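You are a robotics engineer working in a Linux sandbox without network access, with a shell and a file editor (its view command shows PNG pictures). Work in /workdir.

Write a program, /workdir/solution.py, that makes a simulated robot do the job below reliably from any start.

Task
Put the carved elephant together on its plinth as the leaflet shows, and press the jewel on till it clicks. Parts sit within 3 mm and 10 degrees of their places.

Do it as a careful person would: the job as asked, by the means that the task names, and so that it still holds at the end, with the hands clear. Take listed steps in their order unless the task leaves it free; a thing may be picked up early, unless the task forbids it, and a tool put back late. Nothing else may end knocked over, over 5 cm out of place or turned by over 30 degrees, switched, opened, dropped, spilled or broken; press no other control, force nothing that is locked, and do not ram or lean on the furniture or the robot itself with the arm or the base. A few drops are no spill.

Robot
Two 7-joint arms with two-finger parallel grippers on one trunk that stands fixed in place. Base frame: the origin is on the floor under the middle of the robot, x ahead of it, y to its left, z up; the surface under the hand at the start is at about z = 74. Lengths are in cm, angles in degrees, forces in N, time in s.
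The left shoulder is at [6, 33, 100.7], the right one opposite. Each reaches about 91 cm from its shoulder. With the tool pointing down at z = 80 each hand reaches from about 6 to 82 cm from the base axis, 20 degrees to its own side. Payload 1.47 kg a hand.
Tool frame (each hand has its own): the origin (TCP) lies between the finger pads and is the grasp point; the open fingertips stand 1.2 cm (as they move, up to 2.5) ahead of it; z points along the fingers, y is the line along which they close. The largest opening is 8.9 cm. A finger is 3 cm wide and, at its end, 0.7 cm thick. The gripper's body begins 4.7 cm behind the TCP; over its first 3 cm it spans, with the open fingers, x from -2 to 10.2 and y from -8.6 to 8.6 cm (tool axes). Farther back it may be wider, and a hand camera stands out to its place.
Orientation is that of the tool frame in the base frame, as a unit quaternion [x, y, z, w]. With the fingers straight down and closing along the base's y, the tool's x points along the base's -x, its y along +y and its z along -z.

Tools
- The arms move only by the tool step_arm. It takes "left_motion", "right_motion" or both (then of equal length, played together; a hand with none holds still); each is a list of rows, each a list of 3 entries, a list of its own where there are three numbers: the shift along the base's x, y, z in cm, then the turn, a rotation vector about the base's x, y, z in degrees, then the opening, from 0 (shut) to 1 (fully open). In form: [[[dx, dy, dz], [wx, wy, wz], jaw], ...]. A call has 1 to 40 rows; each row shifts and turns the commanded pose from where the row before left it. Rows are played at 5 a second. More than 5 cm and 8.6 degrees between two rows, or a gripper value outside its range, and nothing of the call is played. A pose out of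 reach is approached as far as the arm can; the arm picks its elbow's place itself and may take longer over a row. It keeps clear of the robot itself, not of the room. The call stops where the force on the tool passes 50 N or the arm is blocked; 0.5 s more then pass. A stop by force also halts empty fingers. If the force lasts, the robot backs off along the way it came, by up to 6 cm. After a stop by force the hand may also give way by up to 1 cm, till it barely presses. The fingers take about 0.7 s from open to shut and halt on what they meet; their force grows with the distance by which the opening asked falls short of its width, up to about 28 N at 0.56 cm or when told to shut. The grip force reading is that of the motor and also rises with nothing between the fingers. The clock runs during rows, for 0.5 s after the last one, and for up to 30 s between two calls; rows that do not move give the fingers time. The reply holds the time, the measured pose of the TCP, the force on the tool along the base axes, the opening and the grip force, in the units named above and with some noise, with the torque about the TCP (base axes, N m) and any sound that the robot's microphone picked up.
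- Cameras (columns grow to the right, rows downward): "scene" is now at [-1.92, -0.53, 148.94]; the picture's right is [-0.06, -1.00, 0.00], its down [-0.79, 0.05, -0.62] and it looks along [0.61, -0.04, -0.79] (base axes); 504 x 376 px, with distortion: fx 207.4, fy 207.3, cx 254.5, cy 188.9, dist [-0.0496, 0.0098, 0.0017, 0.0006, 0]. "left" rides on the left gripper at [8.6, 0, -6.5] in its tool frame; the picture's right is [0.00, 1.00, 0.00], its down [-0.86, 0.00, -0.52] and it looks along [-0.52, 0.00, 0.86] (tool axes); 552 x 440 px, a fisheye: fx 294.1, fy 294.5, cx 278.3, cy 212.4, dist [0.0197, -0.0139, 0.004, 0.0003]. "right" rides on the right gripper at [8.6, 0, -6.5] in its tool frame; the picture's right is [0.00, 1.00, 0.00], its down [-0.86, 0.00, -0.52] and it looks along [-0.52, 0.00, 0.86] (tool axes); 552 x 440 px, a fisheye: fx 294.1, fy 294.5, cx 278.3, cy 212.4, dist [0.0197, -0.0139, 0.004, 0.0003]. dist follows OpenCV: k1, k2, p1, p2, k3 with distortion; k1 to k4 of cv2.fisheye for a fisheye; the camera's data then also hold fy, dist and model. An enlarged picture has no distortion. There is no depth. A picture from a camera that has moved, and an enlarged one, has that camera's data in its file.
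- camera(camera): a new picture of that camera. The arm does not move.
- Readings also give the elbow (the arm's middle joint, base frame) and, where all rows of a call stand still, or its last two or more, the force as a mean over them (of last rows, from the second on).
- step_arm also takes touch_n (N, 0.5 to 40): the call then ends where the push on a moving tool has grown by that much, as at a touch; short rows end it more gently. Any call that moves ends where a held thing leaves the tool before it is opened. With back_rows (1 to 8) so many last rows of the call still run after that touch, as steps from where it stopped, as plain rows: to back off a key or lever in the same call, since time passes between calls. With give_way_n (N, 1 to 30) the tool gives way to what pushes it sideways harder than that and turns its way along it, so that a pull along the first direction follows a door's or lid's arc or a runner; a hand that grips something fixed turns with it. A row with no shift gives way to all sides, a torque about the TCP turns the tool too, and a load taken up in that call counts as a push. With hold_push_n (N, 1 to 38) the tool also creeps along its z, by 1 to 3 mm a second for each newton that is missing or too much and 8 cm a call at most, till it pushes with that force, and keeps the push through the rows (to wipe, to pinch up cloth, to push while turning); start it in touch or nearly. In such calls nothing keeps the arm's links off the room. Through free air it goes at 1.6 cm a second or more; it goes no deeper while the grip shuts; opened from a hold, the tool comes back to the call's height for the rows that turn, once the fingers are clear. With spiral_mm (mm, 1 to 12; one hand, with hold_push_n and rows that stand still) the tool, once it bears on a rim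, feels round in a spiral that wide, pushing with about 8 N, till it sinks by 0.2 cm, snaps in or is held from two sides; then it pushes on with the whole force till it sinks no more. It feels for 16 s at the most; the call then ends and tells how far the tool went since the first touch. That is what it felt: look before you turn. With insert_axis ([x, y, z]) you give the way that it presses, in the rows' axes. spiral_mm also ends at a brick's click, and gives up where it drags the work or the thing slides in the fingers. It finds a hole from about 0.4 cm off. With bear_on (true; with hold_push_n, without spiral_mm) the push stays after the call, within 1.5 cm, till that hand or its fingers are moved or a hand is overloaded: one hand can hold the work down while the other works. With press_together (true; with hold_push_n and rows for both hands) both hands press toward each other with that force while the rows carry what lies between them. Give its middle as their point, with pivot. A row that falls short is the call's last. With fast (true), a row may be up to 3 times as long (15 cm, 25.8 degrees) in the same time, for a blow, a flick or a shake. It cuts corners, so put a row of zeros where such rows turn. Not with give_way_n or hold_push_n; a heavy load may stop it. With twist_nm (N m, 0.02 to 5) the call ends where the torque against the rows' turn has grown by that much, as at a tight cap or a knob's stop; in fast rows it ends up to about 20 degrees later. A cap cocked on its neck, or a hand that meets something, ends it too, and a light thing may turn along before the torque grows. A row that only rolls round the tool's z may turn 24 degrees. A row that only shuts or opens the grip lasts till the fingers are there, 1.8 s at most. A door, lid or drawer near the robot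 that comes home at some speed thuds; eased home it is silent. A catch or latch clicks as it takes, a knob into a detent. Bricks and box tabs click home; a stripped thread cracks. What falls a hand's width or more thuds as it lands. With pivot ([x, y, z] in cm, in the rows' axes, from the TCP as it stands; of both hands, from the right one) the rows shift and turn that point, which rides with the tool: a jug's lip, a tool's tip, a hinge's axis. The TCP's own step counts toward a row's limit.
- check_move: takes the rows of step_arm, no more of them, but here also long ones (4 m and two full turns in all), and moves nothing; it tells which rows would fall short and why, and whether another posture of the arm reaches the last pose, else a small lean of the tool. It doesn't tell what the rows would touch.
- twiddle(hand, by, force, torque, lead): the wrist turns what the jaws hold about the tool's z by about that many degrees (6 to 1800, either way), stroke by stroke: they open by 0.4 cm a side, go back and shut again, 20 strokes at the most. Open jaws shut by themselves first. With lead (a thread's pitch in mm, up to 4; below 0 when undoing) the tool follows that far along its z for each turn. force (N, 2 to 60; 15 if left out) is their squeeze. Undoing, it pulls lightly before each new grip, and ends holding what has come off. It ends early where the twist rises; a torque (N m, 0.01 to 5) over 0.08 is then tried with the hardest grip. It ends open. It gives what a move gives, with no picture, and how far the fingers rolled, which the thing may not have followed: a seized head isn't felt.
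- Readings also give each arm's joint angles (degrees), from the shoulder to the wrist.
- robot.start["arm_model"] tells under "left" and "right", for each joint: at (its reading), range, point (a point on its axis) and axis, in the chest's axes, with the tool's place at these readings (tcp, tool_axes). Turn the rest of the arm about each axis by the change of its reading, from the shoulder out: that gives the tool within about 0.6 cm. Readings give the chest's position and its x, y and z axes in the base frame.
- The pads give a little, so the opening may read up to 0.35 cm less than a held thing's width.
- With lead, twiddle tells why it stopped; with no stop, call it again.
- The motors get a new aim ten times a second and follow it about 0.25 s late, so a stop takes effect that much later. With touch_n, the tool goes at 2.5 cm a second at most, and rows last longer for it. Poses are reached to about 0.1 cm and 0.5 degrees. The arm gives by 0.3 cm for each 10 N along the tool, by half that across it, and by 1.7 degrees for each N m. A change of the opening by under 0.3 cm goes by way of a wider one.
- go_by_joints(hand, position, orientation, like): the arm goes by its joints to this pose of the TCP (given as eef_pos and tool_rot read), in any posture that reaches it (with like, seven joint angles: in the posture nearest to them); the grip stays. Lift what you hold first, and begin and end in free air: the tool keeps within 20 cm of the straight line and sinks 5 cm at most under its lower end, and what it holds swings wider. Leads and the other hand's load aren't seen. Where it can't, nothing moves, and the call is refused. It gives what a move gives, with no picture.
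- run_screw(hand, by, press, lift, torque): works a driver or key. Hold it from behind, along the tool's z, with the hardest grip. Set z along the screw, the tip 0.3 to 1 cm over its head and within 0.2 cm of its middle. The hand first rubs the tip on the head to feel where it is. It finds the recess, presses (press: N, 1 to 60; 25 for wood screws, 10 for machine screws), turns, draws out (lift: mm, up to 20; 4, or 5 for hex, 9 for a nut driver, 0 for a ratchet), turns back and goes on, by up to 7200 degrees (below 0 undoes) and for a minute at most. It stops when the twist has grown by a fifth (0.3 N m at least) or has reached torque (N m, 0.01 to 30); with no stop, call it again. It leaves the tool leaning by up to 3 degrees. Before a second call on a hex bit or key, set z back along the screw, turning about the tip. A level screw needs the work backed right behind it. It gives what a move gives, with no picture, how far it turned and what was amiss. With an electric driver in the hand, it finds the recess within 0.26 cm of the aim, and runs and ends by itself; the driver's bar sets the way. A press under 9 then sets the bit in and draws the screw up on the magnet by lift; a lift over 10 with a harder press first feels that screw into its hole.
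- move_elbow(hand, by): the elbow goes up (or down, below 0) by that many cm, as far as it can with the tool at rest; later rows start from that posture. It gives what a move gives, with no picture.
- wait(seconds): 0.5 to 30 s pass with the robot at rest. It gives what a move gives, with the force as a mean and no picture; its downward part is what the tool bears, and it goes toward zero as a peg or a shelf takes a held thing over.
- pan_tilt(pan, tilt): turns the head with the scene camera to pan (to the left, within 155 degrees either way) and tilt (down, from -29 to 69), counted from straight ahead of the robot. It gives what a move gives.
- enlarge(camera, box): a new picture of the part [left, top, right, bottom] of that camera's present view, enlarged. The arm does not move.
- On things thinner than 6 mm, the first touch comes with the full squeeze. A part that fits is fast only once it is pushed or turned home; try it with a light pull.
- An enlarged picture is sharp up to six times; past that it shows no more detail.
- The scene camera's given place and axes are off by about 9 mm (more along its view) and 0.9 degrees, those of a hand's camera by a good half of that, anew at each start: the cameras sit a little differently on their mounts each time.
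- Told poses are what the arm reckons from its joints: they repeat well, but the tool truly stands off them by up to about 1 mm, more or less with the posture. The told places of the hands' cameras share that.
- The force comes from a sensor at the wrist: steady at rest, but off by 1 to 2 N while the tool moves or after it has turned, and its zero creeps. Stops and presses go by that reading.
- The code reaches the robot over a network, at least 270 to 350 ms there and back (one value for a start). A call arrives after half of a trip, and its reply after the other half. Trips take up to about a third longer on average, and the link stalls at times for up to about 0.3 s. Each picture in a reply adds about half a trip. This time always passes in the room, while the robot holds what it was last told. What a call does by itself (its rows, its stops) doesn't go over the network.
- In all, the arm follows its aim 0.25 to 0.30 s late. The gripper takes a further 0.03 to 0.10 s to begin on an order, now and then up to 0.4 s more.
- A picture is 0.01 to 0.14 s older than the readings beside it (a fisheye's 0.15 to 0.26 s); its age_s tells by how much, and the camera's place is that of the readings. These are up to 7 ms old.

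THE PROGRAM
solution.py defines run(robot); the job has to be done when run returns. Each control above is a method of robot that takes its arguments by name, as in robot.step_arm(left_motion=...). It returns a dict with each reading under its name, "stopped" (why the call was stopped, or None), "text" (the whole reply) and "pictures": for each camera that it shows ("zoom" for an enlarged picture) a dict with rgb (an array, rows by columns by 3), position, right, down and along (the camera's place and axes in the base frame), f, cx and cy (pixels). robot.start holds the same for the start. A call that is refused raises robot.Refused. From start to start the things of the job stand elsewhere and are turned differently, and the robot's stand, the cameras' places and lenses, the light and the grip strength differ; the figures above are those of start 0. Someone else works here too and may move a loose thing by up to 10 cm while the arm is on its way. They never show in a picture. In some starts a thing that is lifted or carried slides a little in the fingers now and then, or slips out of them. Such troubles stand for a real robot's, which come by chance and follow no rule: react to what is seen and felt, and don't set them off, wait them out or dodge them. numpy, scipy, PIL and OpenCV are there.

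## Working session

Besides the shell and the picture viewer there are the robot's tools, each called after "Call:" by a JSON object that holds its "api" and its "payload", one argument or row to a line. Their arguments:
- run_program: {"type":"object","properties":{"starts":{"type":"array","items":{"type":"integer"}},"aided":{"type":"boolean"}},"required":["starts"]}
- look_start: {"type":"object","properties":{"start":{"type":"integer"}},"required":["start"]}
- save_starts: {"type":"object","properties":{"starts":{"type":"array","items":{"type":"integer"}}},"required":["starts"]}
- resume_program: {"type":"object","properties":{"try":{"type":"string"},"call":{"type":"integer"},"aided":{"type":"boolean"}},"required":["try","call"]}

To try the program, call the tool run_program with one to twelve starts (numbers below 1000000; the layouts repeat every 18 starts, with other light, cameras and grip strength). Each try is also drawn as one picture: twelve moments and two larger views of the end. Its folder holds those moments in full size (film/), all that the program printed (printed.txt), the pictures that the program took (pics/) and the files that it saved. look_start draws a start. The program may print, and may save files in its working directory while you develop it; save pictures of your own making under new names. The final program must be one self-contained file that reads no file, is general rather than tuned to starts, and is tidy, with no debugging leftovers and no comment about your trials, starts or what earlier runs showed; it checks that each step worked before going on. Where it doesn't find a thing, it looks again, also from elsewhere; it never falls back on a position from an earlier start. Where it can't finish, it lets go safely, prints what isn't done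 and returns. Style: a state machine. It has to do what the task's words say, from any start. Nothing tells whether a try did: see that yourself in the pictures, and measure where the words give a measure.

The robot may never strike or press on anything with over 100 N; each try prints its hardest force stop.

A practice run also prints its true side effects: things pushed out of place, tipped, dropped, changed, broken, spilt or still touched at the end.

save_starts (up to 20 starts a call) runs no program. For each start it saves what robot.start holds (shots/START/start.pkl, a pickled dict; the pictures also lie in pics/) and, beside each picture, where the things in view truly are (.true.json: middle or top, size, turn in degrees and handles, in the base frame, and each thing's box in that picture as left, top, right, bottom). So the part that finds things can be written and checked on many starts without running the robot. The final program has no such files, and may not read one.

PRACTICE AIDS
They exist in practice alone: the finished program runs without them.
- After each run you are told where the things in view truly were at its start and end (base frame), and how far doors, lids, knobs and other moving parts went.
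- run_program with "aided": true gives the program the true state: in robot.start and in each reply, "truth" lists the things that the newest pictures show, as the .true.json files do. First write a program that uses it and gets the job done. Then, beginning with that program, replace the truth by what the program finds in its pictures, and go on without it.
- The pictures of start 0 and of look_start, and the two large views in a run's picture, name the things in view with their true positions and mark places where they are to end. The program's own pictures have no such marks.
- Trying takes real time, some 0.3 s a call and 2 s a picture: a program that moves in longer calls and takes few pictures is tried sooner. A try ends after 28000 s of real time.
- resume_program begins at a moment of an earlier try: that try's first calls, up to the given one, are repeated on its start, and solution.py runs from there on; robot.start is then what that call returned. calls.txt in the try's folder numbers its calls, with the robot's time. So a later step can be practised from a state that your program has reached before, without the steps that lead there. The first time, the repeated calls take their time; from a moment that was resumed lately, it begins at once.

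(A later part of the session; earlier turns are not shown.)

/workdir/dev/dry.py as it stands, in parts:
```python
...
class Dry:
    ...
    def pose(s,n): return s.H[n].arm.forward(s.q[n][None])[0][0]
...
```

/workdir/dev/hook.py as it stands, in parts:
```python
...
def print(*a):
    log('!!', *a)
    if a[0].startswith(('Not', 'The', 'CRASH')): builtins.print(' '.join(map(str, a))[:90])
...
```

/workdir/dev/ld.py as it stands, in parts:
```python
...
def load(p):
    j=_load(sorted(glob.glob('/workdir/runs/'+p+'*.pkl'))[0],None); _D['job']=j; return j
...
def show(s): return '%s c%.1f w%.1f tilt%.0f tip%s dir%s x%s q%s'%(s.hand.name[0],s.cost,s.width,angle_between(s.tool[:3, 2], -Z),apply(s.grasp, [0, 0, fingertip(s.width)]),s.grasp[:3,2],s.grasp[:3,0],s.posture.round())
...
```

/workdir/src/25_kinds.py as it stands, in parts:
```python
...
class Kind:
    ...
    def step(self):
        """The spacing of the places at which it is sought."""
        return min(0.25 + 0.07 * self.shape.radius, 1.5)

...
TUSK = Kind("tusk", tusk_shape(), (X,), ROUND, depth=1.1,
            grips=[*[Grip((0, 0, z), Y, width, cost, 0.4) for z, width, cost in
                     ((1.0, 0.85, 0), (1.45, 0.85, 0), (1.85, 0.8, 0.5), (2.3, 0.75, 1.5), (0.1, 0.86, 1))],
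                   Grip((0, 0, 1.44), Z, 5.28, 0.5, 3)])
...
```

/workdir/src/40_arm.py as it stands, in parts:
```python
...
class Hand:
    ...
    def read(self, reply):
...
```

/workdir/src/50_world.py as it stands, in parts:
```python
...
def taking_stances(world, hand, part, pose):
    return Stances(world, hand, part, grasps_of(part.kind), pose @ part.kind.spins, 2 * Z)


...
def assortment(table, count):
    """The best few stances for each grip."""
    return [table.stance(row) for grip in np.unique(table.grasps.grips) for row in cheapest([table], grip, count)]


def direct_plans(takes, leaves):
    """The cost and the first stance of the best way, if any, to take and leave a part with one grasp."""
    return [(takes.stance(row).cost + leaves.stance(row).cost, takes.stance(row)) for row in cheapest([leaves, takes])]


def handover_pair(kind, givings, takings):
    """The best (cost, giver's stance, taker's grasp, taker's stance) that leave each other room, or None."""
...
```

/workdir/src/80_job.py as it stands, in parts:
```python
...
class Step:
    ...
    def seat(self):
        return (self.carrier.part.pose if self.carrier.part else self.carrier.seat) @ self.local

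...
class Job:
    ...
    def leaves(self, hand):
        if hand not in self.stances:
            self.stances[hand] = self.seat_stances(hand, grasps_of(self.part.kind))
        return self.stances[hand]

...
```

```bash
cd /workdir && cat > /tmp/t.py <<'E'
exec(open('/workdir/dev/ld.py').read())
j=load('dry/39'); print(j.step.name,j.step.seat[:3,3],j.step.seat[:3,2])
for h in j.rig.hands:
    for s in assortment(j.leaves(h),1): print('leave',s.grip,show(s))
E
python3 /tmp/t.py; python3 dev/picks.py 025 tusk 39; grep -A60 "LOCATE left tusk" runs/025_start39/log.txt | grep stance | cut -c12-150;  grep -A150 "LOCATE left tusk" runs/025_start39/log.txt | grep -B1 CARRY | head -1| cut -c12-150
```

```text
left tusk [ 63.16 -14.02  83.87] [-0.01 -0.99  0.14]
leave 0 r c4.9 w0.8 tilt39 tip[1.14 0.   1.56] dir[ 0.71  0.   -0.71] x[-0.71  0.   -0.71] q[  -4.   25.   12.  112.   53.   39. -132.]
leave 1 r c2.6 w0.8 tilt53 tip[0.21 0.   1.09] dir[ 0.5   0.   -0.87] x[-0.87  0.   -0.5 ] q[  15.   42.  -23.   89.   67.   83. -114.]
leave 2 r c2.3 w0.8 tilt53 tip[0.3  0.   1.33] dir[ 0.5   0.   -0.87] x[-0.87  0.   -0.5 ] q[  14.   42.  -22.   89.   66.   83. -114.]
leave 3 r c2.7 w0.8 tilt53 tip[0.45 0.   1.52] dir[ 0.5   0.   -0.87] x[-0.87  0.   -0.5 ] q[  13.   42.  -21.   89.   65.   82. -114.]
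39 
 396 P r c5.5 t1 [-.42 .42 1.44] [-.71 .71 0] te[.05 -.07 -.24] w5.28 SET 
 422 P l c2.1 t2 [-.41 0 -.93] [-1. 0 0] te[.03 .02 -.15] w0.85 
 429 H r c1.9 t26 [.87 0 2.54] [.87 0 -.5] te[-.01 .15 -.24] w0.81 REL 
 485 P r c6.8 t15 [1.03 -.6 1.44] [0 -1. 0] te[.07 -.05 -.25] w5.28 
 492 H l c2.2 t31 [.27 0 2.48] [1. 0 0] te[.07 .04 -.19] w0.85 REL
   stance right cost 5.5 tilt 1 tip [-0.42  0.42  1.44] dir [-0.71  0.71 -0.  ] q [ 2. 62. -7. 54.  5. 65. 12.]
   stance right cost 5.5 tilt 1 tip [-0.42  0.42  1.44] dir [-0.71  0.71 -0.  ] q [ 2. 62. -7. 54.  5. 65. 12.]
   stance left cost 2.1 tilt 2 tip [-0.41  0.   -0.93] dir [-1.  0. -0.] q [ 32.  33.   7. 107.  -4.  42.  42.]
   stance right cost 1.9 tilt 26 tip [0.87 0.   2.54] dir [ 0.87  0.   -0.5 ] q [ -3.  39.  13.  82.  17.  70. -84.]
   stance right cost 0.6 tilt 27 tip [-0.02 -0.82  2.54] dir [-0.01 -0.87 -0.5 ] q [ -3.  40.  13.  82.  17.  71. -84.]
   stance right cost 0.6 tilt 27 tip [-0.02 -0.82  2.54] dir [-0.01 -0.87 -0.5 ] q [ -3.  40.  13.  82.  17.  71. -84.]
```

```bash
cd /workdir && cat > /tmp/t.py <<'E'
exec(open('/workdir/dev/ld.py').read())
j=load('dry/39'); p=j.part; print(p.centre,p.pose[:3,2]); L,R=j.rig.hands
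for n,m in ((12,30),(30,60),(60,120)):
    t0=time.time(); t=taking_stances(j.world,L,p,p.pose); g=assortment(t,n); l=assortment(j.leaves(R),m); t1=time.time(); pr=handover_pair(TUSK,g,l); print(n,m,len(g),len(l),'%.1f %.1f'%(t1-t0,time.time()-t1))
    if pr: print(pr[0],show(pr[1]),'\n',show(pr[3]))
t=taking_stances(j.world,R,p,p.pose)
print(direct_plans(t,j.leaves(R)))
seen=set()
for tab in (t,j.leaves(R)):
  for s in sorted(assortment(tab,300),key=lambda s:s.cost):
    k=(id(tab),round(s.grasp[2,2],1))
    if k not in seen and s.grip<5: seen.add(k); print(show(s)[:75])
  print()
E
python3 /tmp/t.py
```

```text
[51.71 -1.5  74.58] [ 0.87 -0.5   0.  ]
12 30 72 120 21.5 1.5
5.707297859742295 l c2.2 w0.9 tilt0 tip[-0.27  0.   -0.5 ] dir[-1.  0. -0.] x[-0.  0.  1.] q[ 29.  32.   9. 109.  -7.  40.  12.] 
 r c2.5 w0.8 tilt39 tip[0.85 0.   2.3 ] dir[ 0.71  0.   -0.71] x[-0.71  0.   -0.71] q[   8.   38.   -9.   87.   45.   74. -102.]
30 60 180 240 11.5 2.5
4.565519652686832 l c1.4 w0.8 tilt0 tip[ 0.27 -0.   -0.2 ] dir[1. 0. 0.] x[-0.  0.  1.] q[ 29.  32.   9. 108.  -7.  40.  12.] 
 r c1.8 w0.8 tilt39 tip[1.   0.   2.27] dir[ 0.71  0.   -0.71] x[-0.71  0.   -0.71] q[   8.   38.   -8.   87.   45.   74. -102.]
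60 120 360 448 5.5 4.1
4.370296263938421 l c2.4 w0.9 tilt0 tip[-0.27  0.   -1.1 ] dir[-1.  0. -0.] x[-0.  0.  1.] q[ 29.  31.   8. 110.  -7.  39.  12.] 
 r c2.0 w0.8 tilt17 tip[-0.41  0.    3.05] dir[-1.  0. -0.] x[-0.  0.  1.] q[ 20.  47.  -4.  64.  -0.  86. 108.]
[(np.float64(4.26364530491016), Stance(hand=<__main__.Hand object at 0x7f57a7f4cf50>, part_pose=array([[ 0.  ,  0.5 ,  0.87, 50.38],
       [-0.  ,  0.87, -0.5 , -0.73],
       [-1.  ,  0.  ,  0.  , 74.58],
       [ 0.  ,  0.  ,  0.  ,  1.  ]]), grasp=array([[ 0.  ,  0.  ,  1.  , -2.14],
       [ 0.  ,  1.  ,  0.  ,  0.  ],
       [-1.  ,  0.  ,  0.  ,  3.05],
       [ 0.  ,  0.  ,  0.  ,  1.  ]]), width=np.float64(0.8), posture=array([  28.54,   33.25,    5.07,  106.24,   -4.25,   40.69, -114.  ]), cost=np.float64(2.2995118970343373), grip=np.int64(2)))]
r c1.1 w0.8 tilt0 tip[-0.27  0.    1.  ] dir[-1.  0. -0.] x[-0.  0.  1.] q[
r c1.4 w0.8 tilt15 tip[0.   0.   2.49] dir[0.97 0.   0.26] x[-0.26  0.    0
r c1.5 w0.8 tilt15 tip[0.   0.   0.41] dir[ 0.97  0.   -0.26] x[-0.26  0.  
r c1.7 w0.8 tilt30 tip[-0.37  0.    2.62] dir[0.87 0.   0.5 ] x[-0.5   0.  
r c2.1 w0.8 tilt45 tip[0.66 0.   2.49] dir[-0.71  0.    0.71] x[0.71 0.   0
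r c2.4 w0.8 tilt60 tip[0.9  0.   2.28] dir[-0.5   0.    0.87] x[0.87 0.   0
r c2.6 w0.9 tilt30 tip[-0.37  0.   -1.07] dir[ 0.87  0.   -0.5 ] x[-0.5   0

r c1.8 w0.8 tilt39 tip[1.   0.   2.27] dir[ 0.71  0.   -0.71] x[-0.71  0.  
r c1.9 w0.8 tilt16 tip[0.57 0.   2.94] dir[ 0.97  0.   -0.26] x[-0.26  0.  
r c2.0 w0.8 tilt26 tip[0.73 0.   2.58] dir[ 0.87  0.   -0.5 ] x[-0.5   0.  
r c2.0 w0.8 tilt17 tip[-0.41 -0.    3.05] dir[-1.  0. -0.] x[ 0.  0. -1.] q
r c2.0 w0.8 tilt53 tip[0.21 0.   1.49] dir[ 0.5   0.   -0.87] x[-0.87  0.  
```

```bash
cd /workdir && ls && ls src dev runs && wc -l src/*
```

```text
bang.sh
dev
lc.sh
lf.sh
lg.sh
mk.sh
pics
runs
sh.py
sh2.py
shots
solution.py
src
start0
tools
v
dev:
ba.py
dry.py
dv.py
e1.py
e2.py
e3.py
e4.py
e5.py
e6.py
ed.py
exp.py
fake.py
head_tab.py
hook.py
ld.py
lint.py
ortho0.py
picks.py
rect.py
rect2.py
slides.py
t1.py
t_arm.py
t_plan.py
t_search.py
t_stock.py
t_table.py
t_tusk.py
t_wall.py
tune.py
xlib.py

runs:
002_start0
003_start0
004_start0
005_start8
006_start8
007_start8
008_start1
008_start10
008_start14
008_start3
008_start4
008_start5
008_start7
008_start9
009_start0
010_start0
010_start8
011_start8
012_start8
013_start8
014_start8
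015_start8
016_start8
017_start8
018_start0
018_start1
018_start2
018_start3
018_start4
018_start5
019_start0
019_start1
019_start2
019_start3
019_start4
019_start5
020_start10
020_start11
020_start12
020_start14
020_start15
020_start16
020_start18
020_start19
020_start22
020_start6
020_start7
020_start9
021_start27
021_start28
021_start29
021_start31
021_start32
021_start34
021_start37
021_start40
022_start27
023_start27
024_start27
025_start35
025_start38
025_start39
025_start41
025_start44
025_start50
025_start52
025_start58
026_start50
027_start38
027_start39
027_start50
dry

src:
10_math.py
20_models.py
25_kinds.py
30_vision.py
35_search.py
40_arm.py
50_world.py
60_rig.py
70_eyes.py
80_job.py
   247 src/10_math.py
   156 src/20_models.py
    94 src/25_kinds.py
   237 src/30_vision.py
   163 src/35_search.py
   225 src/40_arm.py
   400 src/50_world.py
   137 src/60_rig.py
   328 src/70_eyes.py
   593 src/80_job.py
  2580 total
```

```bash
cd /workdir && cat src/80_job.py
```

```text
# ----------------------------------------------------------- state machine

class State(Enum):
    SURVEY = auto()       # find the table and what is on it
    CALIBRATE = auto()    # find how the cameras sit
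    CHOOSE = auto()       # take up the leaflet's next step, or first clear away a part that it would hem in
    LOCATE = auto()       # look closely at the part
    PLAN = auto()         # choose hand and grasp
    APPROACH = auto()     # hover over the part and see that it is still there
    DRAG = auto()         # slide a part that is hard to get at to open table
    PICK = auto()
    ROUTE = auto()        # see how the part is held and whether that will do for its seat
    HAND_OVER = auto()
    SET_DOWN = auto()     # lay the part where it can be gripped better
    CARRY = auto()
    ALIGN = auto()
    INSERT = auto()
    PRESS = auto()        # the jewel, till it clicks
    VERIFY = auto()       # see that the part is home before letting go
    RELEASE = auto()
    INSPECT = auto()      # see that parts have stayed in their seats
    MEND = auto()         # take hold again of a part that has not
    SEEK = auto()         # look over the table for whatever has moved or is missing
    RECOVER = auto()
    GIVE_UP = auto()
    DONE = auto()


@dataclass(eq=False)
class Step:
    """One seat on the elephant, and the part that is in it."""
    name: str
    kind: Kind
    carrier: "Step"
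    local: np.ndarray
    part: Thing = None
    stance: Stance = None
    checked: bool = True
    setbacks: int = 0

    @property
    def seat(self):
        return (self.carrier.part.pose if self.carrier.part else self.carrier.seat) @ self.local

    @property
    def outlet(self):
        return self.seat[:3, 2] * (self.kind.depth + 0.9)

    def nearest_seat(self, part):
        """The seat, turned as the part's symmetry allows to be most like the part's pose."""
        local = inverse(self.seat) @ part.pose
        yaw = heading(swing(local[:3, 2], Z) @ local)
        return self.seat @ turn(Z, yaw if self.kind.period == ROUND else self.kind.period * round(yaw / self.kind.period))

    def slack(self, looseness):
        play = looseness * np.array([0.03, 0.03, 0.03, 0.7, 0.7, 0.01 if self.kind.period == ROUND else 1.2])
        return Slack(self.part, play, inverse(self.carrier.part.pose) @ self.nearest_seat(self.part))

    def error(self, part):
        """How far a part is beside its seat, above it, and turned from it."""
        six = twist(inverse(self.nearest_seat(part)) @ part.pose)
        return length(six[:2]), six[2], length(six[3:])


def leaflet_steps(plinth, shoulder):
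    """The steps in the leaflet's order; the legs farthest from a shoulder go in first."""
    mirror = np.diag([1, -1, 1, 1])
    base = Step("plinth", PLINTH, None, np.eye(4), plinth)
    holes = sorted(LEG_HOLES, key=lambda hole: -length(apply(plinth.pose, hole) - shoulder))
    legs = [Step(f"leg {k + 1}", LEG, base, shift(*hole + PLINTH_TOP * Z)) for k, hole in enumerate(holes)]
    body = Step("body", BODY, base, shift(0, 0, PLINTH_TOP + LEG_TOP))
    saddle = Step("saddle", SADDLE, body, shift(0, 0, BACK_TOP))
    head = Step("head", HEAD, body, shift(*NECK))
    cup = Step("cup", CUP, body, shift(0, 0, BACK_TOP + SADDLE_TOP))
    return [base, *legs, body, saddle, head,
            Step("left tusk", TUSK, head, TUSK_SOCKET),
            Step("right tusk", TUSK, head, mirror @ TUSK_SOCKET @ mirror),
            Step("left ear", EAR, head, shift(*EAR_SLOT)),
            Step("right ear", EAR, head, mirror @ shift(*EAR_SLOT) @ mirror @ turn(Z, 180)),
            Step("tail", TAIL, body, shift(*RUMP)),
            cup, Step("jewel", JEWEL, cup, shift(0, 0, CUP_TOP))]


SLIDES = sorted(grid((0, -1, 1), [0], (0, 1, -1), [0], range(-60, 61, 20), [0]), key=lambda six: length(six / (1, 1, 1, 1, 20, 1)))


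def held_slack(part, looseness):
    """A held part can slide and swivel between the pads."""
    deviations = looseness * np.array([0.3, 0.1, 0.3, 2.5, 6, 2.5])
    return Slack(part, deviations, frame=inverse(part.local) @ shift(0, 0, 1.5))


def has_slid(part, grasp):
    """Whether a part is held otherwise than was planned."""
    slide = twist(part.local @ grasp)
    return length(slide[:3]) > 0.5 or length(slide[3:]) > 8


class Job:
    PATIENCE = 12

    def __init__(self, robot):
        self.rig = Rig(robot)
        self.world, self.eyes = self.rig.world, Eyes(self.rig)
        self.steps, self.step = [], Step("survey", TABLE, None, np.eye(4))
        self.part = self.hand = self.study = self.stance = self.grasp = self.meeting = self.pull = None
        self.exits, self.stances, self.troubles, self.accessible = [], {}, Counter(), set()
        self.state = State.SURVEY

    def run(self):
        while self.state is not State.DONE:
            try:
                self.state = getattr(self, self.state.name.lower())()
            except Setback as setback:
                print(f"{self.step.name}: {setback}")
                self.step.setbacks += 1
                self.troubles[self.part] += 1
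                self.state = State.RECOVER if self.step.setbacks < self.PATIENCE else State.GIVE_UP

    # What the states share.

    def built(self):
        return [step.part for step in self.steps if step.part]

    def waiting(self):
        return [step for step in self.steps if not step.part]

    def loose(self, kind):
        """The parts of a kind that lie about, in the order in which they are tried."""
        return sorted((thing for thing in self.world.of(kind) if thing not in self.built()),
                      key=lambda thing: (self.troubles[thing], thing is not self.part, thing.centre[0]))

    def wanted(self):
        """The kind of part that is needed next, if none is at hand."""
        return next((step.kind for step in self.waiting()[:1] if not self.loose(step.kind)), None)

    def is_due(self):
        return self.step is self.waiting()[0]

    def world_at(self, step):
        """The world with the elephant built up to a step."""
        earlier = itertools.takewhile(lambda other: other is not step, self.steps)
        coming = [Thing(other.kind, other.seat) for other in earlier if not other.part]
        return replace(self.world, things=self.world.things + coming)

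    def effort(self, world, part, pose):
        """The cost of the easiest way to pick a part up."""
        return min(least_cost(taking_stances(world, hand, part, pose)) for hand in self.rig.hands)

    def hemmed_in(self):
        """The steps and their parts that will be hard to get at later on: once the legs are in, or when they are due."""
        later, used = [step for step in self.waiting() if step.kind is not LEG], self.loose(LEG)
        for step in later:
            stage = later[0] if self.step.kind is LEG else step
            for part in self.loose(step.kind):
                if (part, stage) not in self.accessible and self.troubles[part] < 3 and stage is not self.step:
                    world = self.world_at(stage)
                    world.things = world.known(*used)[1:]
                    near = length(part.centre - self.steps[0].part.centre) < 24
                    effort = self.effort(world, part, part.pose) if near else 0
                    if effort < 5:
                        self.accessible.add((part, stage))
                    elif effort > min(self.effort(self.world, part, part.pose) + 2, 9):
                        yield step, part
            used += self.loose(step.kind)

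    def free_hands(self):
        return [hand for hand in self.rig.hands if not hand.load]

    def doubt_the_work(self):
        for step in self.steps[1:]:
            step.checked = not step.part

    def built_slacks(self):
        """The plinth may have been nudged, and every joint has a little play."""
        return [resting_slack(self.steps[0].part, 0.4, 3)] + [step.slack(1) for step in self.steps[1:] if step.part]

    def study_load(self, looseness):
        part = self.part
        return Study(self.eyes, part, [held_slack(part, looseness)], part.centre, part.shape.radius + 2)

    def study_seat(self, radius, helper=None):
        """Sees how the part in the fingers stands to its seat.  It takes a helper's view to tell a slide."""
        part, carrier = self.part, self.step.carrier.part
        point = (self.step.seat[:3, 3] + part.centre) / 2
        study = Study(self.eyes, part, [held_slack(part, 1 if helper else 0.15)] + self.built_slacks(), point,
                      radius + 0.5 * part.shape.radius, carrier)
        study.pursue(self.cameras(), helper, 0.05, 0.1 * radius + 0.2)
        if helper:
            study.cast_about(SLIDES)
        if study.refutes(carrier):
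            self.doubt_the_work()
            raise Setback(f"the {carrier.kind.name} is not where it was")
        if study.refutes(part) and (helper or study.support(part)[0] < 0.3):
            raise Setback("the part is not clearly seen in the fingers")

    def withdraw(self):
        while self.exits:
            hand, pose = self.exits[-1]
            if not hand.other.load:
                self.rig.park(hand.other)
            self.exits.pop()
            self.rig.glide(hand, pose, first=0.2)

    def cameras(self):
        return [self.eyes.head] + [hand.camera for hand in self.rig.hands]

    def seat_stances(self, hand, grasps):
        step = self.step
        return Stances(self.world_at(step), hand, self.part, grasps, step.seat @ step.kind.spins, step.outlet)

    def leaves(self, hand):
        if hand not in self.stances:
            self.stances[hand] = self.seat_stances(hand, grasps_of(self.part.kind))
        return self.stances[hand]

    def detour(self):
        """What it costs to set the part down and take it anew; this grows with each setback."""
        return 5.5 + 2 * self.step.setbacks + min(12, *(least_cost(self.leaves(hand)) for hand in self.rig.hands))

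    def best_take(self, takes):
        """The stance that begins the best way to the seat: straight, by the other hand or by way of the table."""
        plans = []
        for hand in takes:
            if self.is_due() and all(cost > 4.5 for cost, _ in plans):
                plans += direct_plans(takes[hand], self.leaves(hand))
        if all(cost > 7 for cost, _ in plans):
            detour = self.detour() + 1.5
            for hand in takes:
                givings = assortment(takes[hand], 12)
                plans += [(take.cost + detour, take) for take in givings]
                if givings and self.part.kind.passable and self.is_due():
                    pair = handover_pair(self.part.kind, givings, assortment(self.leaves(hand.other), 30))
                    plans += [(pair[0] + 1, pair[1])] if pair else []
        if not plans:
            raise Setback("neither hand can get at the part")
        return min(plans, key=by_score)[1]

    def best_drag(self, effort):
        """A stance and a shift that make a part much easier to pick up than it is, or None."""
        part, world, options = self.part, self.world_at(self.step), []
        if effort > 5.5:
            ways = sorted(dragging_stances(self.world, part), key=lambda way: way[0].cost - 0.3 * length(way[1]))
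            options = [(self.effort(world, part, shifted(part.pose, move)) + 0.4 * stance.cost, stance, move)
                       for stance, move in ways[:12]]
        return min([option for option in options if option[0] < effort - 1], key=by_score, default=())[1:]

    def hands_by_nearness(self, point):
        return sorted(self.rig.hands, key=lambda hand: (bool(hand.load), length(hand.arm.shoulder - point)))

    def hover(self, hand, pose, posture):
        postures, change = hand.arm.follow(pose[None], posture)
        if np.isinf(change[0]):
            raise Setback("the place is out of reach")
        self.rig.park(hand.other)
        self.rig.travel(hand, postures[0])

    def reach_in(self, hand, goal):
        """Takes the open fingers round the part, feeling for anything in their way."""
        if length(apply(inverse(goal), hand.tool.pose[:3, 3]) + Stances.BACK_OFF * Z) > 1.5:
            raise Setback("the part is not where it was")
        self.exits = [(hand, hand.tool.pose)]
        self.rig.sweep(hand, goal @ shift(0, 0, -4.5))
        if self.rig.glide(hand, goal, last=0.08, touch_n=3.5)["stopped"]:
            if length(hand.tool.pose[:3, 3] - goal[:3, 3]) > 0.4:
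                raise Setback("the fingers met something on their way to the part")
            self.rig.glide(hand, hand.tool.pose @ shift(0, 0, -0.05))

    def leave(self, hand):
        """Opens the fingers and draws them back."""
        away = hand.tool.pose @ shift(0, 0, -Stances.BACK_OFF)
        self.exits = [(hand, away)]
        self.rig.let_go(hand)
        self.rig.sweep(hand, away, first=0.3)
        self.exits = []

    def lay(self, stance, rest):
        """Lowers the load till it touches the table, and leaves it there."""
        hand, above = stance.hand, shifted(stance.tool, (2 + Stances.LIFT) * Z)
        self.hover(hand, above, stance.posture)
        self.exits = [(hand, above)]
        self.rig.glide(hand, shifted(stance.tool, -0.4 * Z), last=0.05, touch_n=3)
        self.rig.glide(hand, shifted(hand.tool.pose, 0.1 * Z))
        hand.unload().put(rest, self.world.table)
        self.leave(hand)

    def start_anew(self):
        self.step.setbacks += 1
        return State.CHOOSE if self.step.setbacks < self.PATIENCE else State.GIVE_UP

    def in_line(self, offset):
        """The tool's pose that holds the part in line with its seat, at an offset."""
        return shifted(self.step.nearest_seat(self.part), offset) @ inverse(self.part.local)

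    # The states.

    def survey(self):
        for hand in self.rig.hands:
            self.rig.follow(hand, [REST_POSTURE])
        views = self.eyes.find_table(pan=(-5, -12, 2)[self.step.setbacks % 3])
        self.eyes.take_stock(views, thorough=False)
        if self.eyes.missing():
            self.eyes.take_stock(views, thorough=True)
        if not self.world.of(PLINTH):
            raise Setback("the plinth is not in sight")
        return State.CALIBRATE

    def calibrate(self):
        self.eyes.calibrate()
        plinth = self.world.of(PLINTH)[0]
        if plinth.pose[:2, 0] @ plinth.centre[:2] > 0:  # facing the robot, the elephant has its tusks within reach
            plinth.local = plinth.local @ turn(Z, 180)
        self.steps = leaflet_steps(plinth, self.rig.hands[0].arm.shoulder)
        for step in self.waiting():
            self.eyes.scout(self.rig.hands, step.kind, plinth.centre)
        return State.CHOOSE

    def choose(self):
        if not self.waiting():
            print("The elephant is together and the jewel has clicked.")
            return State.DONE
        if self.hand and self.hand.load:
            return State.ROUTE
        self.step, self.stances = self.waiting()[0], {}
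        if self.wanted():
            raise Setback("the part is not in sight")
        self.part = self.loose(self.step.kind)[0]
        self.step, self.part = next(self.hemmed_in(), (self.step, self.part))
        return State.LOCATE

    def locate(self):
        part = self.part
        slacks = [resting_slack(thing) for thing in (part, part.parent) if thing is not self.world.table]
        self.study = Study(self.eyes, part, slacks, part.centre, part.shape.radius + 2)
        self.study.pursue(self.cameras(), self.hands_by_nearness(part.centre)[0], 0.16, 0.8)
        self.eyes.reconsider(self.study)
        if self.study.support(part)[0] < 0.5:
            part.put(part.pose)
            raise Setback("the part is not where it was")
        height = part.bottom - self.world.table.pose[2, 3]
        if height < 0.35:
            part.put(shifted(part.pose, -height * Z), part.parent)
        return State.PLAN

    def plan(self):
        hands = self.hands_by_nearness(self.part.centre)
        takes = {hand: taking_stances(self.world, hand, self.part, self.part.pose) for hand in hands}
        self.stance, self.pull = self.best_drag(min(map(least_cost, takes.values()))) or (self.best_take(takes), None)
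        self.hand, self.grasp = self.stance.hand, inverse(self.part.pose) @ self.stance.tool
        return State.APPROACH

    def approach(self):
        hand, part, study = self.hand, self.part, self.study
        self.rig.set_fingers(hand, self.stance.opening if self.pull is None else 0)
        self.hover(hand, self.stance.tool @ shift(0, 0, -Stances.BACK_OFF), self.stance.posture)
        earlier = len(study.views)
        for camera in (hand.camera, self.eyes.head):
            if len(study.views) == earlier:
                study.look(camera)
        study.fit(0.5)
        score, share = support(study.views[earlier:], part, self.world.scene())
        if share > 0 and score < 0.45:
            part.put(part.pose)
            raise Setback("the part is not where it was")
        return State.PICK if self.pull is None else State.DRAG

    def drag(self):
        hand, part, goal = self.hand, self.part, self.part.pose @ self.grasp
        hand.mishaps.append(goal)
        self.reach_in(hand, shifted(goal, 0.4 * Z))
        self.rig.glide(hand, shifted(goal, -0.2 * Z), 0.05, 0.05, touch_n=2)
        start = hand.tool.pose
        self.rig.glide(hand, shifted(start, self.pull), 0.25, 0.25, hold_push_n=4, insert_axis=[0, 0, -1])
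        part.put(shifted(part.pose, (hand.tool.pose - start)[:3, 3] * (1, 1, 0)), self.world.table)
        self.exits = []
        self.rig.sweep(hand, shifted(hand.tool.pose, Stances.LIFT * Z), first=0.2)
        return self.start_anew()

    def pick(self):
        hand, part, goal = self.hand, self.part, self.part.pose @ self.grasp
        thin = part.centre[2] < self.world.table.pose[2, 3] + 0.8 or part.kind.grips[self.stance.grip].ticklish > 1
        if thin and part.parent is self.world.table:
            sinkings = np.arange(-0.12, 0.41, 0.03)  # round a thin part the fingers go as far down as they can
            gripper = np.vstack(gripper_balls([hand.opening, self.stance.width]))
            gaps = self.world.clearance(carried(np.array([shifted(goal, -d * Z) for d in sinkings]), gripper), [part])
            goal = shifted(goal, -sinkings[gaps >= min(gaps.max(), 0.04)].max() * Z)
        hand.mishaps.append(goal)
        self.reach_in(hand, goal)
        self.rig.seize(hand, part, self.stance.width)
        hand.mishaps.pop()
        above = shifted(hand.tool.pose, (2 + Stances.LIFT) * Z)
        self.exits = [(hand, above)]
        self.rig.sweep(hand, above, first=0.2)
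        self.exits = []
        return State.ROUTE

    def route(self):
        hand, part = self.hand, self.part
        glance = self.study_load(0.15).pursue([hand.camera, self.eyes.head], None, 0, 0.3)
        if glance.support(part)[0] < 0.65 or self.step.setbacks > 1:
            self.study_load(1).pursue(self.cameras(), hand.other, 0.09, 0.7).cast_about(SLIDES)
        if not self.is_due():
            return State.SET_DOWN
        table = self.seat_stances(hand, present_grasp(hand))
        hand.tries += 1
        if len(cheapest([table])) and table.stance(0).cost < 19 - 3 * hand.tries:
            self.stance = table.stance(0)
            return State.CARRY
        held = Stance(hand, part.pose, inverse(part.local), hand.width, hand.posture)
        pair = part.kind.passable and handover_pair(part.kind, [held], assortment(self.leaves(hand.other), 30))
        if not pair or pair[0] > self.detour() or hand.tries > 3:
            return State.SET_DOWN
        self.grasp, self.stance = pair[2:]
        self.meeting = meeting(self.world, hand, self.grasp)
        return State.HAND_OVER if self.meeting else State.SET_DOWN

    def hand_over(self):
        giver, taker, part = self.hand, self.hand.other, self.part
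        self.rig.park(taker)
        self.rig.set_fingers(taker, self.stance.opening)
        for hand, posture in zip((giver, taker), self.meeting):
            self.rig.travel(hand, posture)
        planned = part.local
        study = self.study_load(1).pursue(self.cameras(), None, 0, 0.6)
        if study.refutes(part) or has_slid(part, inverse(planned)):
            raise Setback("the part has shifted in the fingers")
        self.reach_in(taker, part.pose @ self.grasp)
        self.rig.seize(taker, part, self.stance.width)
        self.hand, giver.load = taker, None
        self.leave(giver)
        return State.ROUTE

    def set_down(self):
        options, world = [], self.world_at(self.step)
        fitter = min(self.hands_by_nearness(self.part.centre), key=lambda hand: least_cost(self.leaves(hand)))
        side = 0.15 * self.hand.arm.shoulder[1] + 0.25 * fitter.arm.shoulder[1]
        for stance, rest in itertools.islice(resting_stances(world, self.hand, side), 24):
            costs = [30]
            for hand in self.rig.hands:
                takes = taking_stances(world, hand, self.part, rest)
                costs += [cost for cost, _ in direct_plans(takes, self.leaves(hand))]
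                if self.part.kind.passable:
                    costs.append(least_cost(takes) + least_cost(self.leaves(hand.other)) + 3.5)
            options.append((stance.cost + min(costs), stance, rest))
            if min(options, key=by_score)[0] < 7 + 0.5 * len(options):
                break
        choice = min(options, key=by_score)[1:] if options else next(leaning_stances(world, self.hand, side), None)
        if not choice:
            raise Setback("there is no place to set the part down")
        self.lay(*choice)
        return self.start_anew()

    def carry(self):
        hand, step = self.hand, self.step
        self.hover(hand, shifted(self.stance.tool, step.outlet + Stances.LIFT * Z), self.stance.posture)
        self.study_seat(6)
        if has_slid(self.part, self.stance.grasp):
            raise Setback("the part has shifted in the fingers")
        self.exits = [(hand, hand.tool.pose)]
        goal = self.in_line(step.outlet)
        self.rig.sweep(hand, goal, last=0.3, touch_n=4)
        self.exits.append((hand, goal))
        return State.ALIGN

    def align(self):
        hand, step = self.hand, self.step
        for _ in range(4):
            self.study_seat(3, hand.other)
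            if has_slid(self.part, self.stance.grasp):
                raise Setback("the part has shifted in the fingers")
            aside, _, turned = step.error(self.part)
            if aside < 0.2 and turned < 2.5:
                return State.INSERT
            self.rig.sweep(hand, self.in_line(step.outlet), last=0.3)
        raise Setback("the part does not come into line with its seat")

    def insert(self):
        hand, step = self.hand, self.step
        axis = step.seat[:3, 2]
        self.rig.clicked = False
        self.rig.glide(hand, self.in_line((step.kind.depth + 0.25) * axis), 0.2, 0.2)
        self.rig.glide(hand, self.in_line(-0.08 * axis), 0.08, 0.08, touch_n=4)
        proud = step.error(self.part)[1]
        if step.kind is JEWEL and proud < 0.6:
            return State.PRESS
        if proud < 0.25:
            return State.VERIFY
        if step.kind is CUP:
            self.part.local = self.part.local @ turn(Z, PETAL)
            raise Setback("its square hole is not in line with the peg; turning it on by a petal")
        raise Setback(f"the part stopped {proud:.1f} cm short of its seat")

    def press(self):
        self.rig.set_fingers(self.hand, 0)
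        for force in (8, 15, 22, 30):
            if not self.rig.clicked:
                self.rig.glide(self.hand, shifted(self.hand.tool.pose, -0.04 * force * Z), 0.04, 0.04, touch_n=force)
                self.rig.glide(self.hand, self.in_line(0.03 * Z), 0.1, 0.1)
        if not self.rig.clicked:
            raise Setback("the jewel did not click")
        return State.RELEASE

    def verify(self):
        self.study_seat(3)
        aside, proud, turned = self.step.error(self.part)
        if aside > 0.25 or proud > 0.25 or turned > 7:
            raise Setback("the part is not seen in its seat")
        return State.RELEASE

    def release(self):
        hand, step = self.hand, self.step
        self.rig.park(hand.other)
        step.stance = replace(self.stance, grasp=inverse(self.part.local))
        step.part, step.checked = hand.unload(step.carrier.part), False
        self.leave(hand)
        if not self.waiting():
            self.doubt_the_work()
        return State.INSPECT

    def inspect(self):
        step = next((step for step in reversed(self.steps) if not step.checked), None)
        if step is None:
            return State.SEEK
        part, step.checked = step.part, True
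        slacks = [step.slack(6)] + [slack for slack in self.built_slacks() if slack.thing is not part]
        study = Study(self.eyes, part, slacks, part.centre, part.shape.radius + 2.5, step.carrier.part)
        helper = self.hand.other if self.hand.load else self.hand
        for tolerance in (0.12, 0):
            study.pursue([helper.camera, self.eyes.head] if tolerance else [], helper, tolerance, 0.6)
            aside, proud, turned = step.error(part)
            if not study.refutes(part) and np.hypot(aside, proud) < 0.25 and turned < 8.5:
                return State.INSPECT
        print(f"{step.name}: it is not in its seat")
        step.setbacks += 1
        if study.refutes(part):
            for other in self.steps[::-1]:
                if other.part and other.part.rides_on(part):
                    other.part.put(other.part.pose)
                    other.part, other.checked = None, True
        elif not self.hand.load:
            self.step, self.part, self.stances = step, part, {}
            return State.MEND
        return State.INSPECT

    def mend(self):
        step = self.step
        self.hand, self.stance, step.checked = step.stance.hand, step.stance, False
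        tool = self.part.pose @ self.stance.grasp
        gripper = carried(tool, gripper_balls([self.stance.opening]))
        if step.setbacks >= self.PATIENCE or self.world.clearance(gripper, [self.part])[0] < 0:
            return State.GIVE_UP
        self.rig.set_fingers(self.hand, self.stance.opening)
        self.hover(self.hand, tool @ shift(0, 0, -Stances.BACK_OFF), self.stance.posture)
        self.reach_in(self.hand, tool)
        self.rig.seize(self.hand, self.part, self.stance.width)
        step.part = None
        self.exits = [(self.hand, shifted(tool, step.outlet + up * Z)) for up in (Stances.LIFT, 0)]
        self.rig.glide(self.hand, self.in_line(-0.15 * step.seat[:3, 2]), 0.08, 0.08, touch_n=6)
        return State.PRESS if step.kind is JEWEL else State.VERIFY

    def seek(self):
        self.rig.park(*self.free_hands())
        if not all(step.checked for step in self.steps):
            self.rig.park(self.hand)
        views = self.eyes.tiles(self.world.table)
        changed = self.eyes.review(views)
        if changed or self.wanted():
            self.eyes.take_stock(views, thorough=True)
        if self.wanted():
            self.eyes.scout(self.free_hands(), self.wanted(), (self.part or self.steps[0].part).centre)
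        return State.CHOOSE if all(step.checked for step in self.steps) else State.INSPECT

    def recover(self):
        self.withdraw()
        return State.SEEK if self.steps else State.SURVEY

    def give_up(self):
        with suppress(Setback):
            self.withdraw()
        with suppress(Setback, StopIteration):
            if self.hand and self.hand.load:
                ways = (stances(self.world, self.hand, 0) for stances in (resting_stances, leaning_stances))
                self.lay(*next(itertools.chain(*ways)))
        with suppress(Setback):
            if self.world.table:
                self.rig.park(*self.free_hands())
        undone = [step.name for step in self.steps if not (step.part and step.checked)]
        print("Not done:", ", ".join(undone) if self.steps else "everything")
        return State.DONE


def run(robot):
    Job(robot).run()
```

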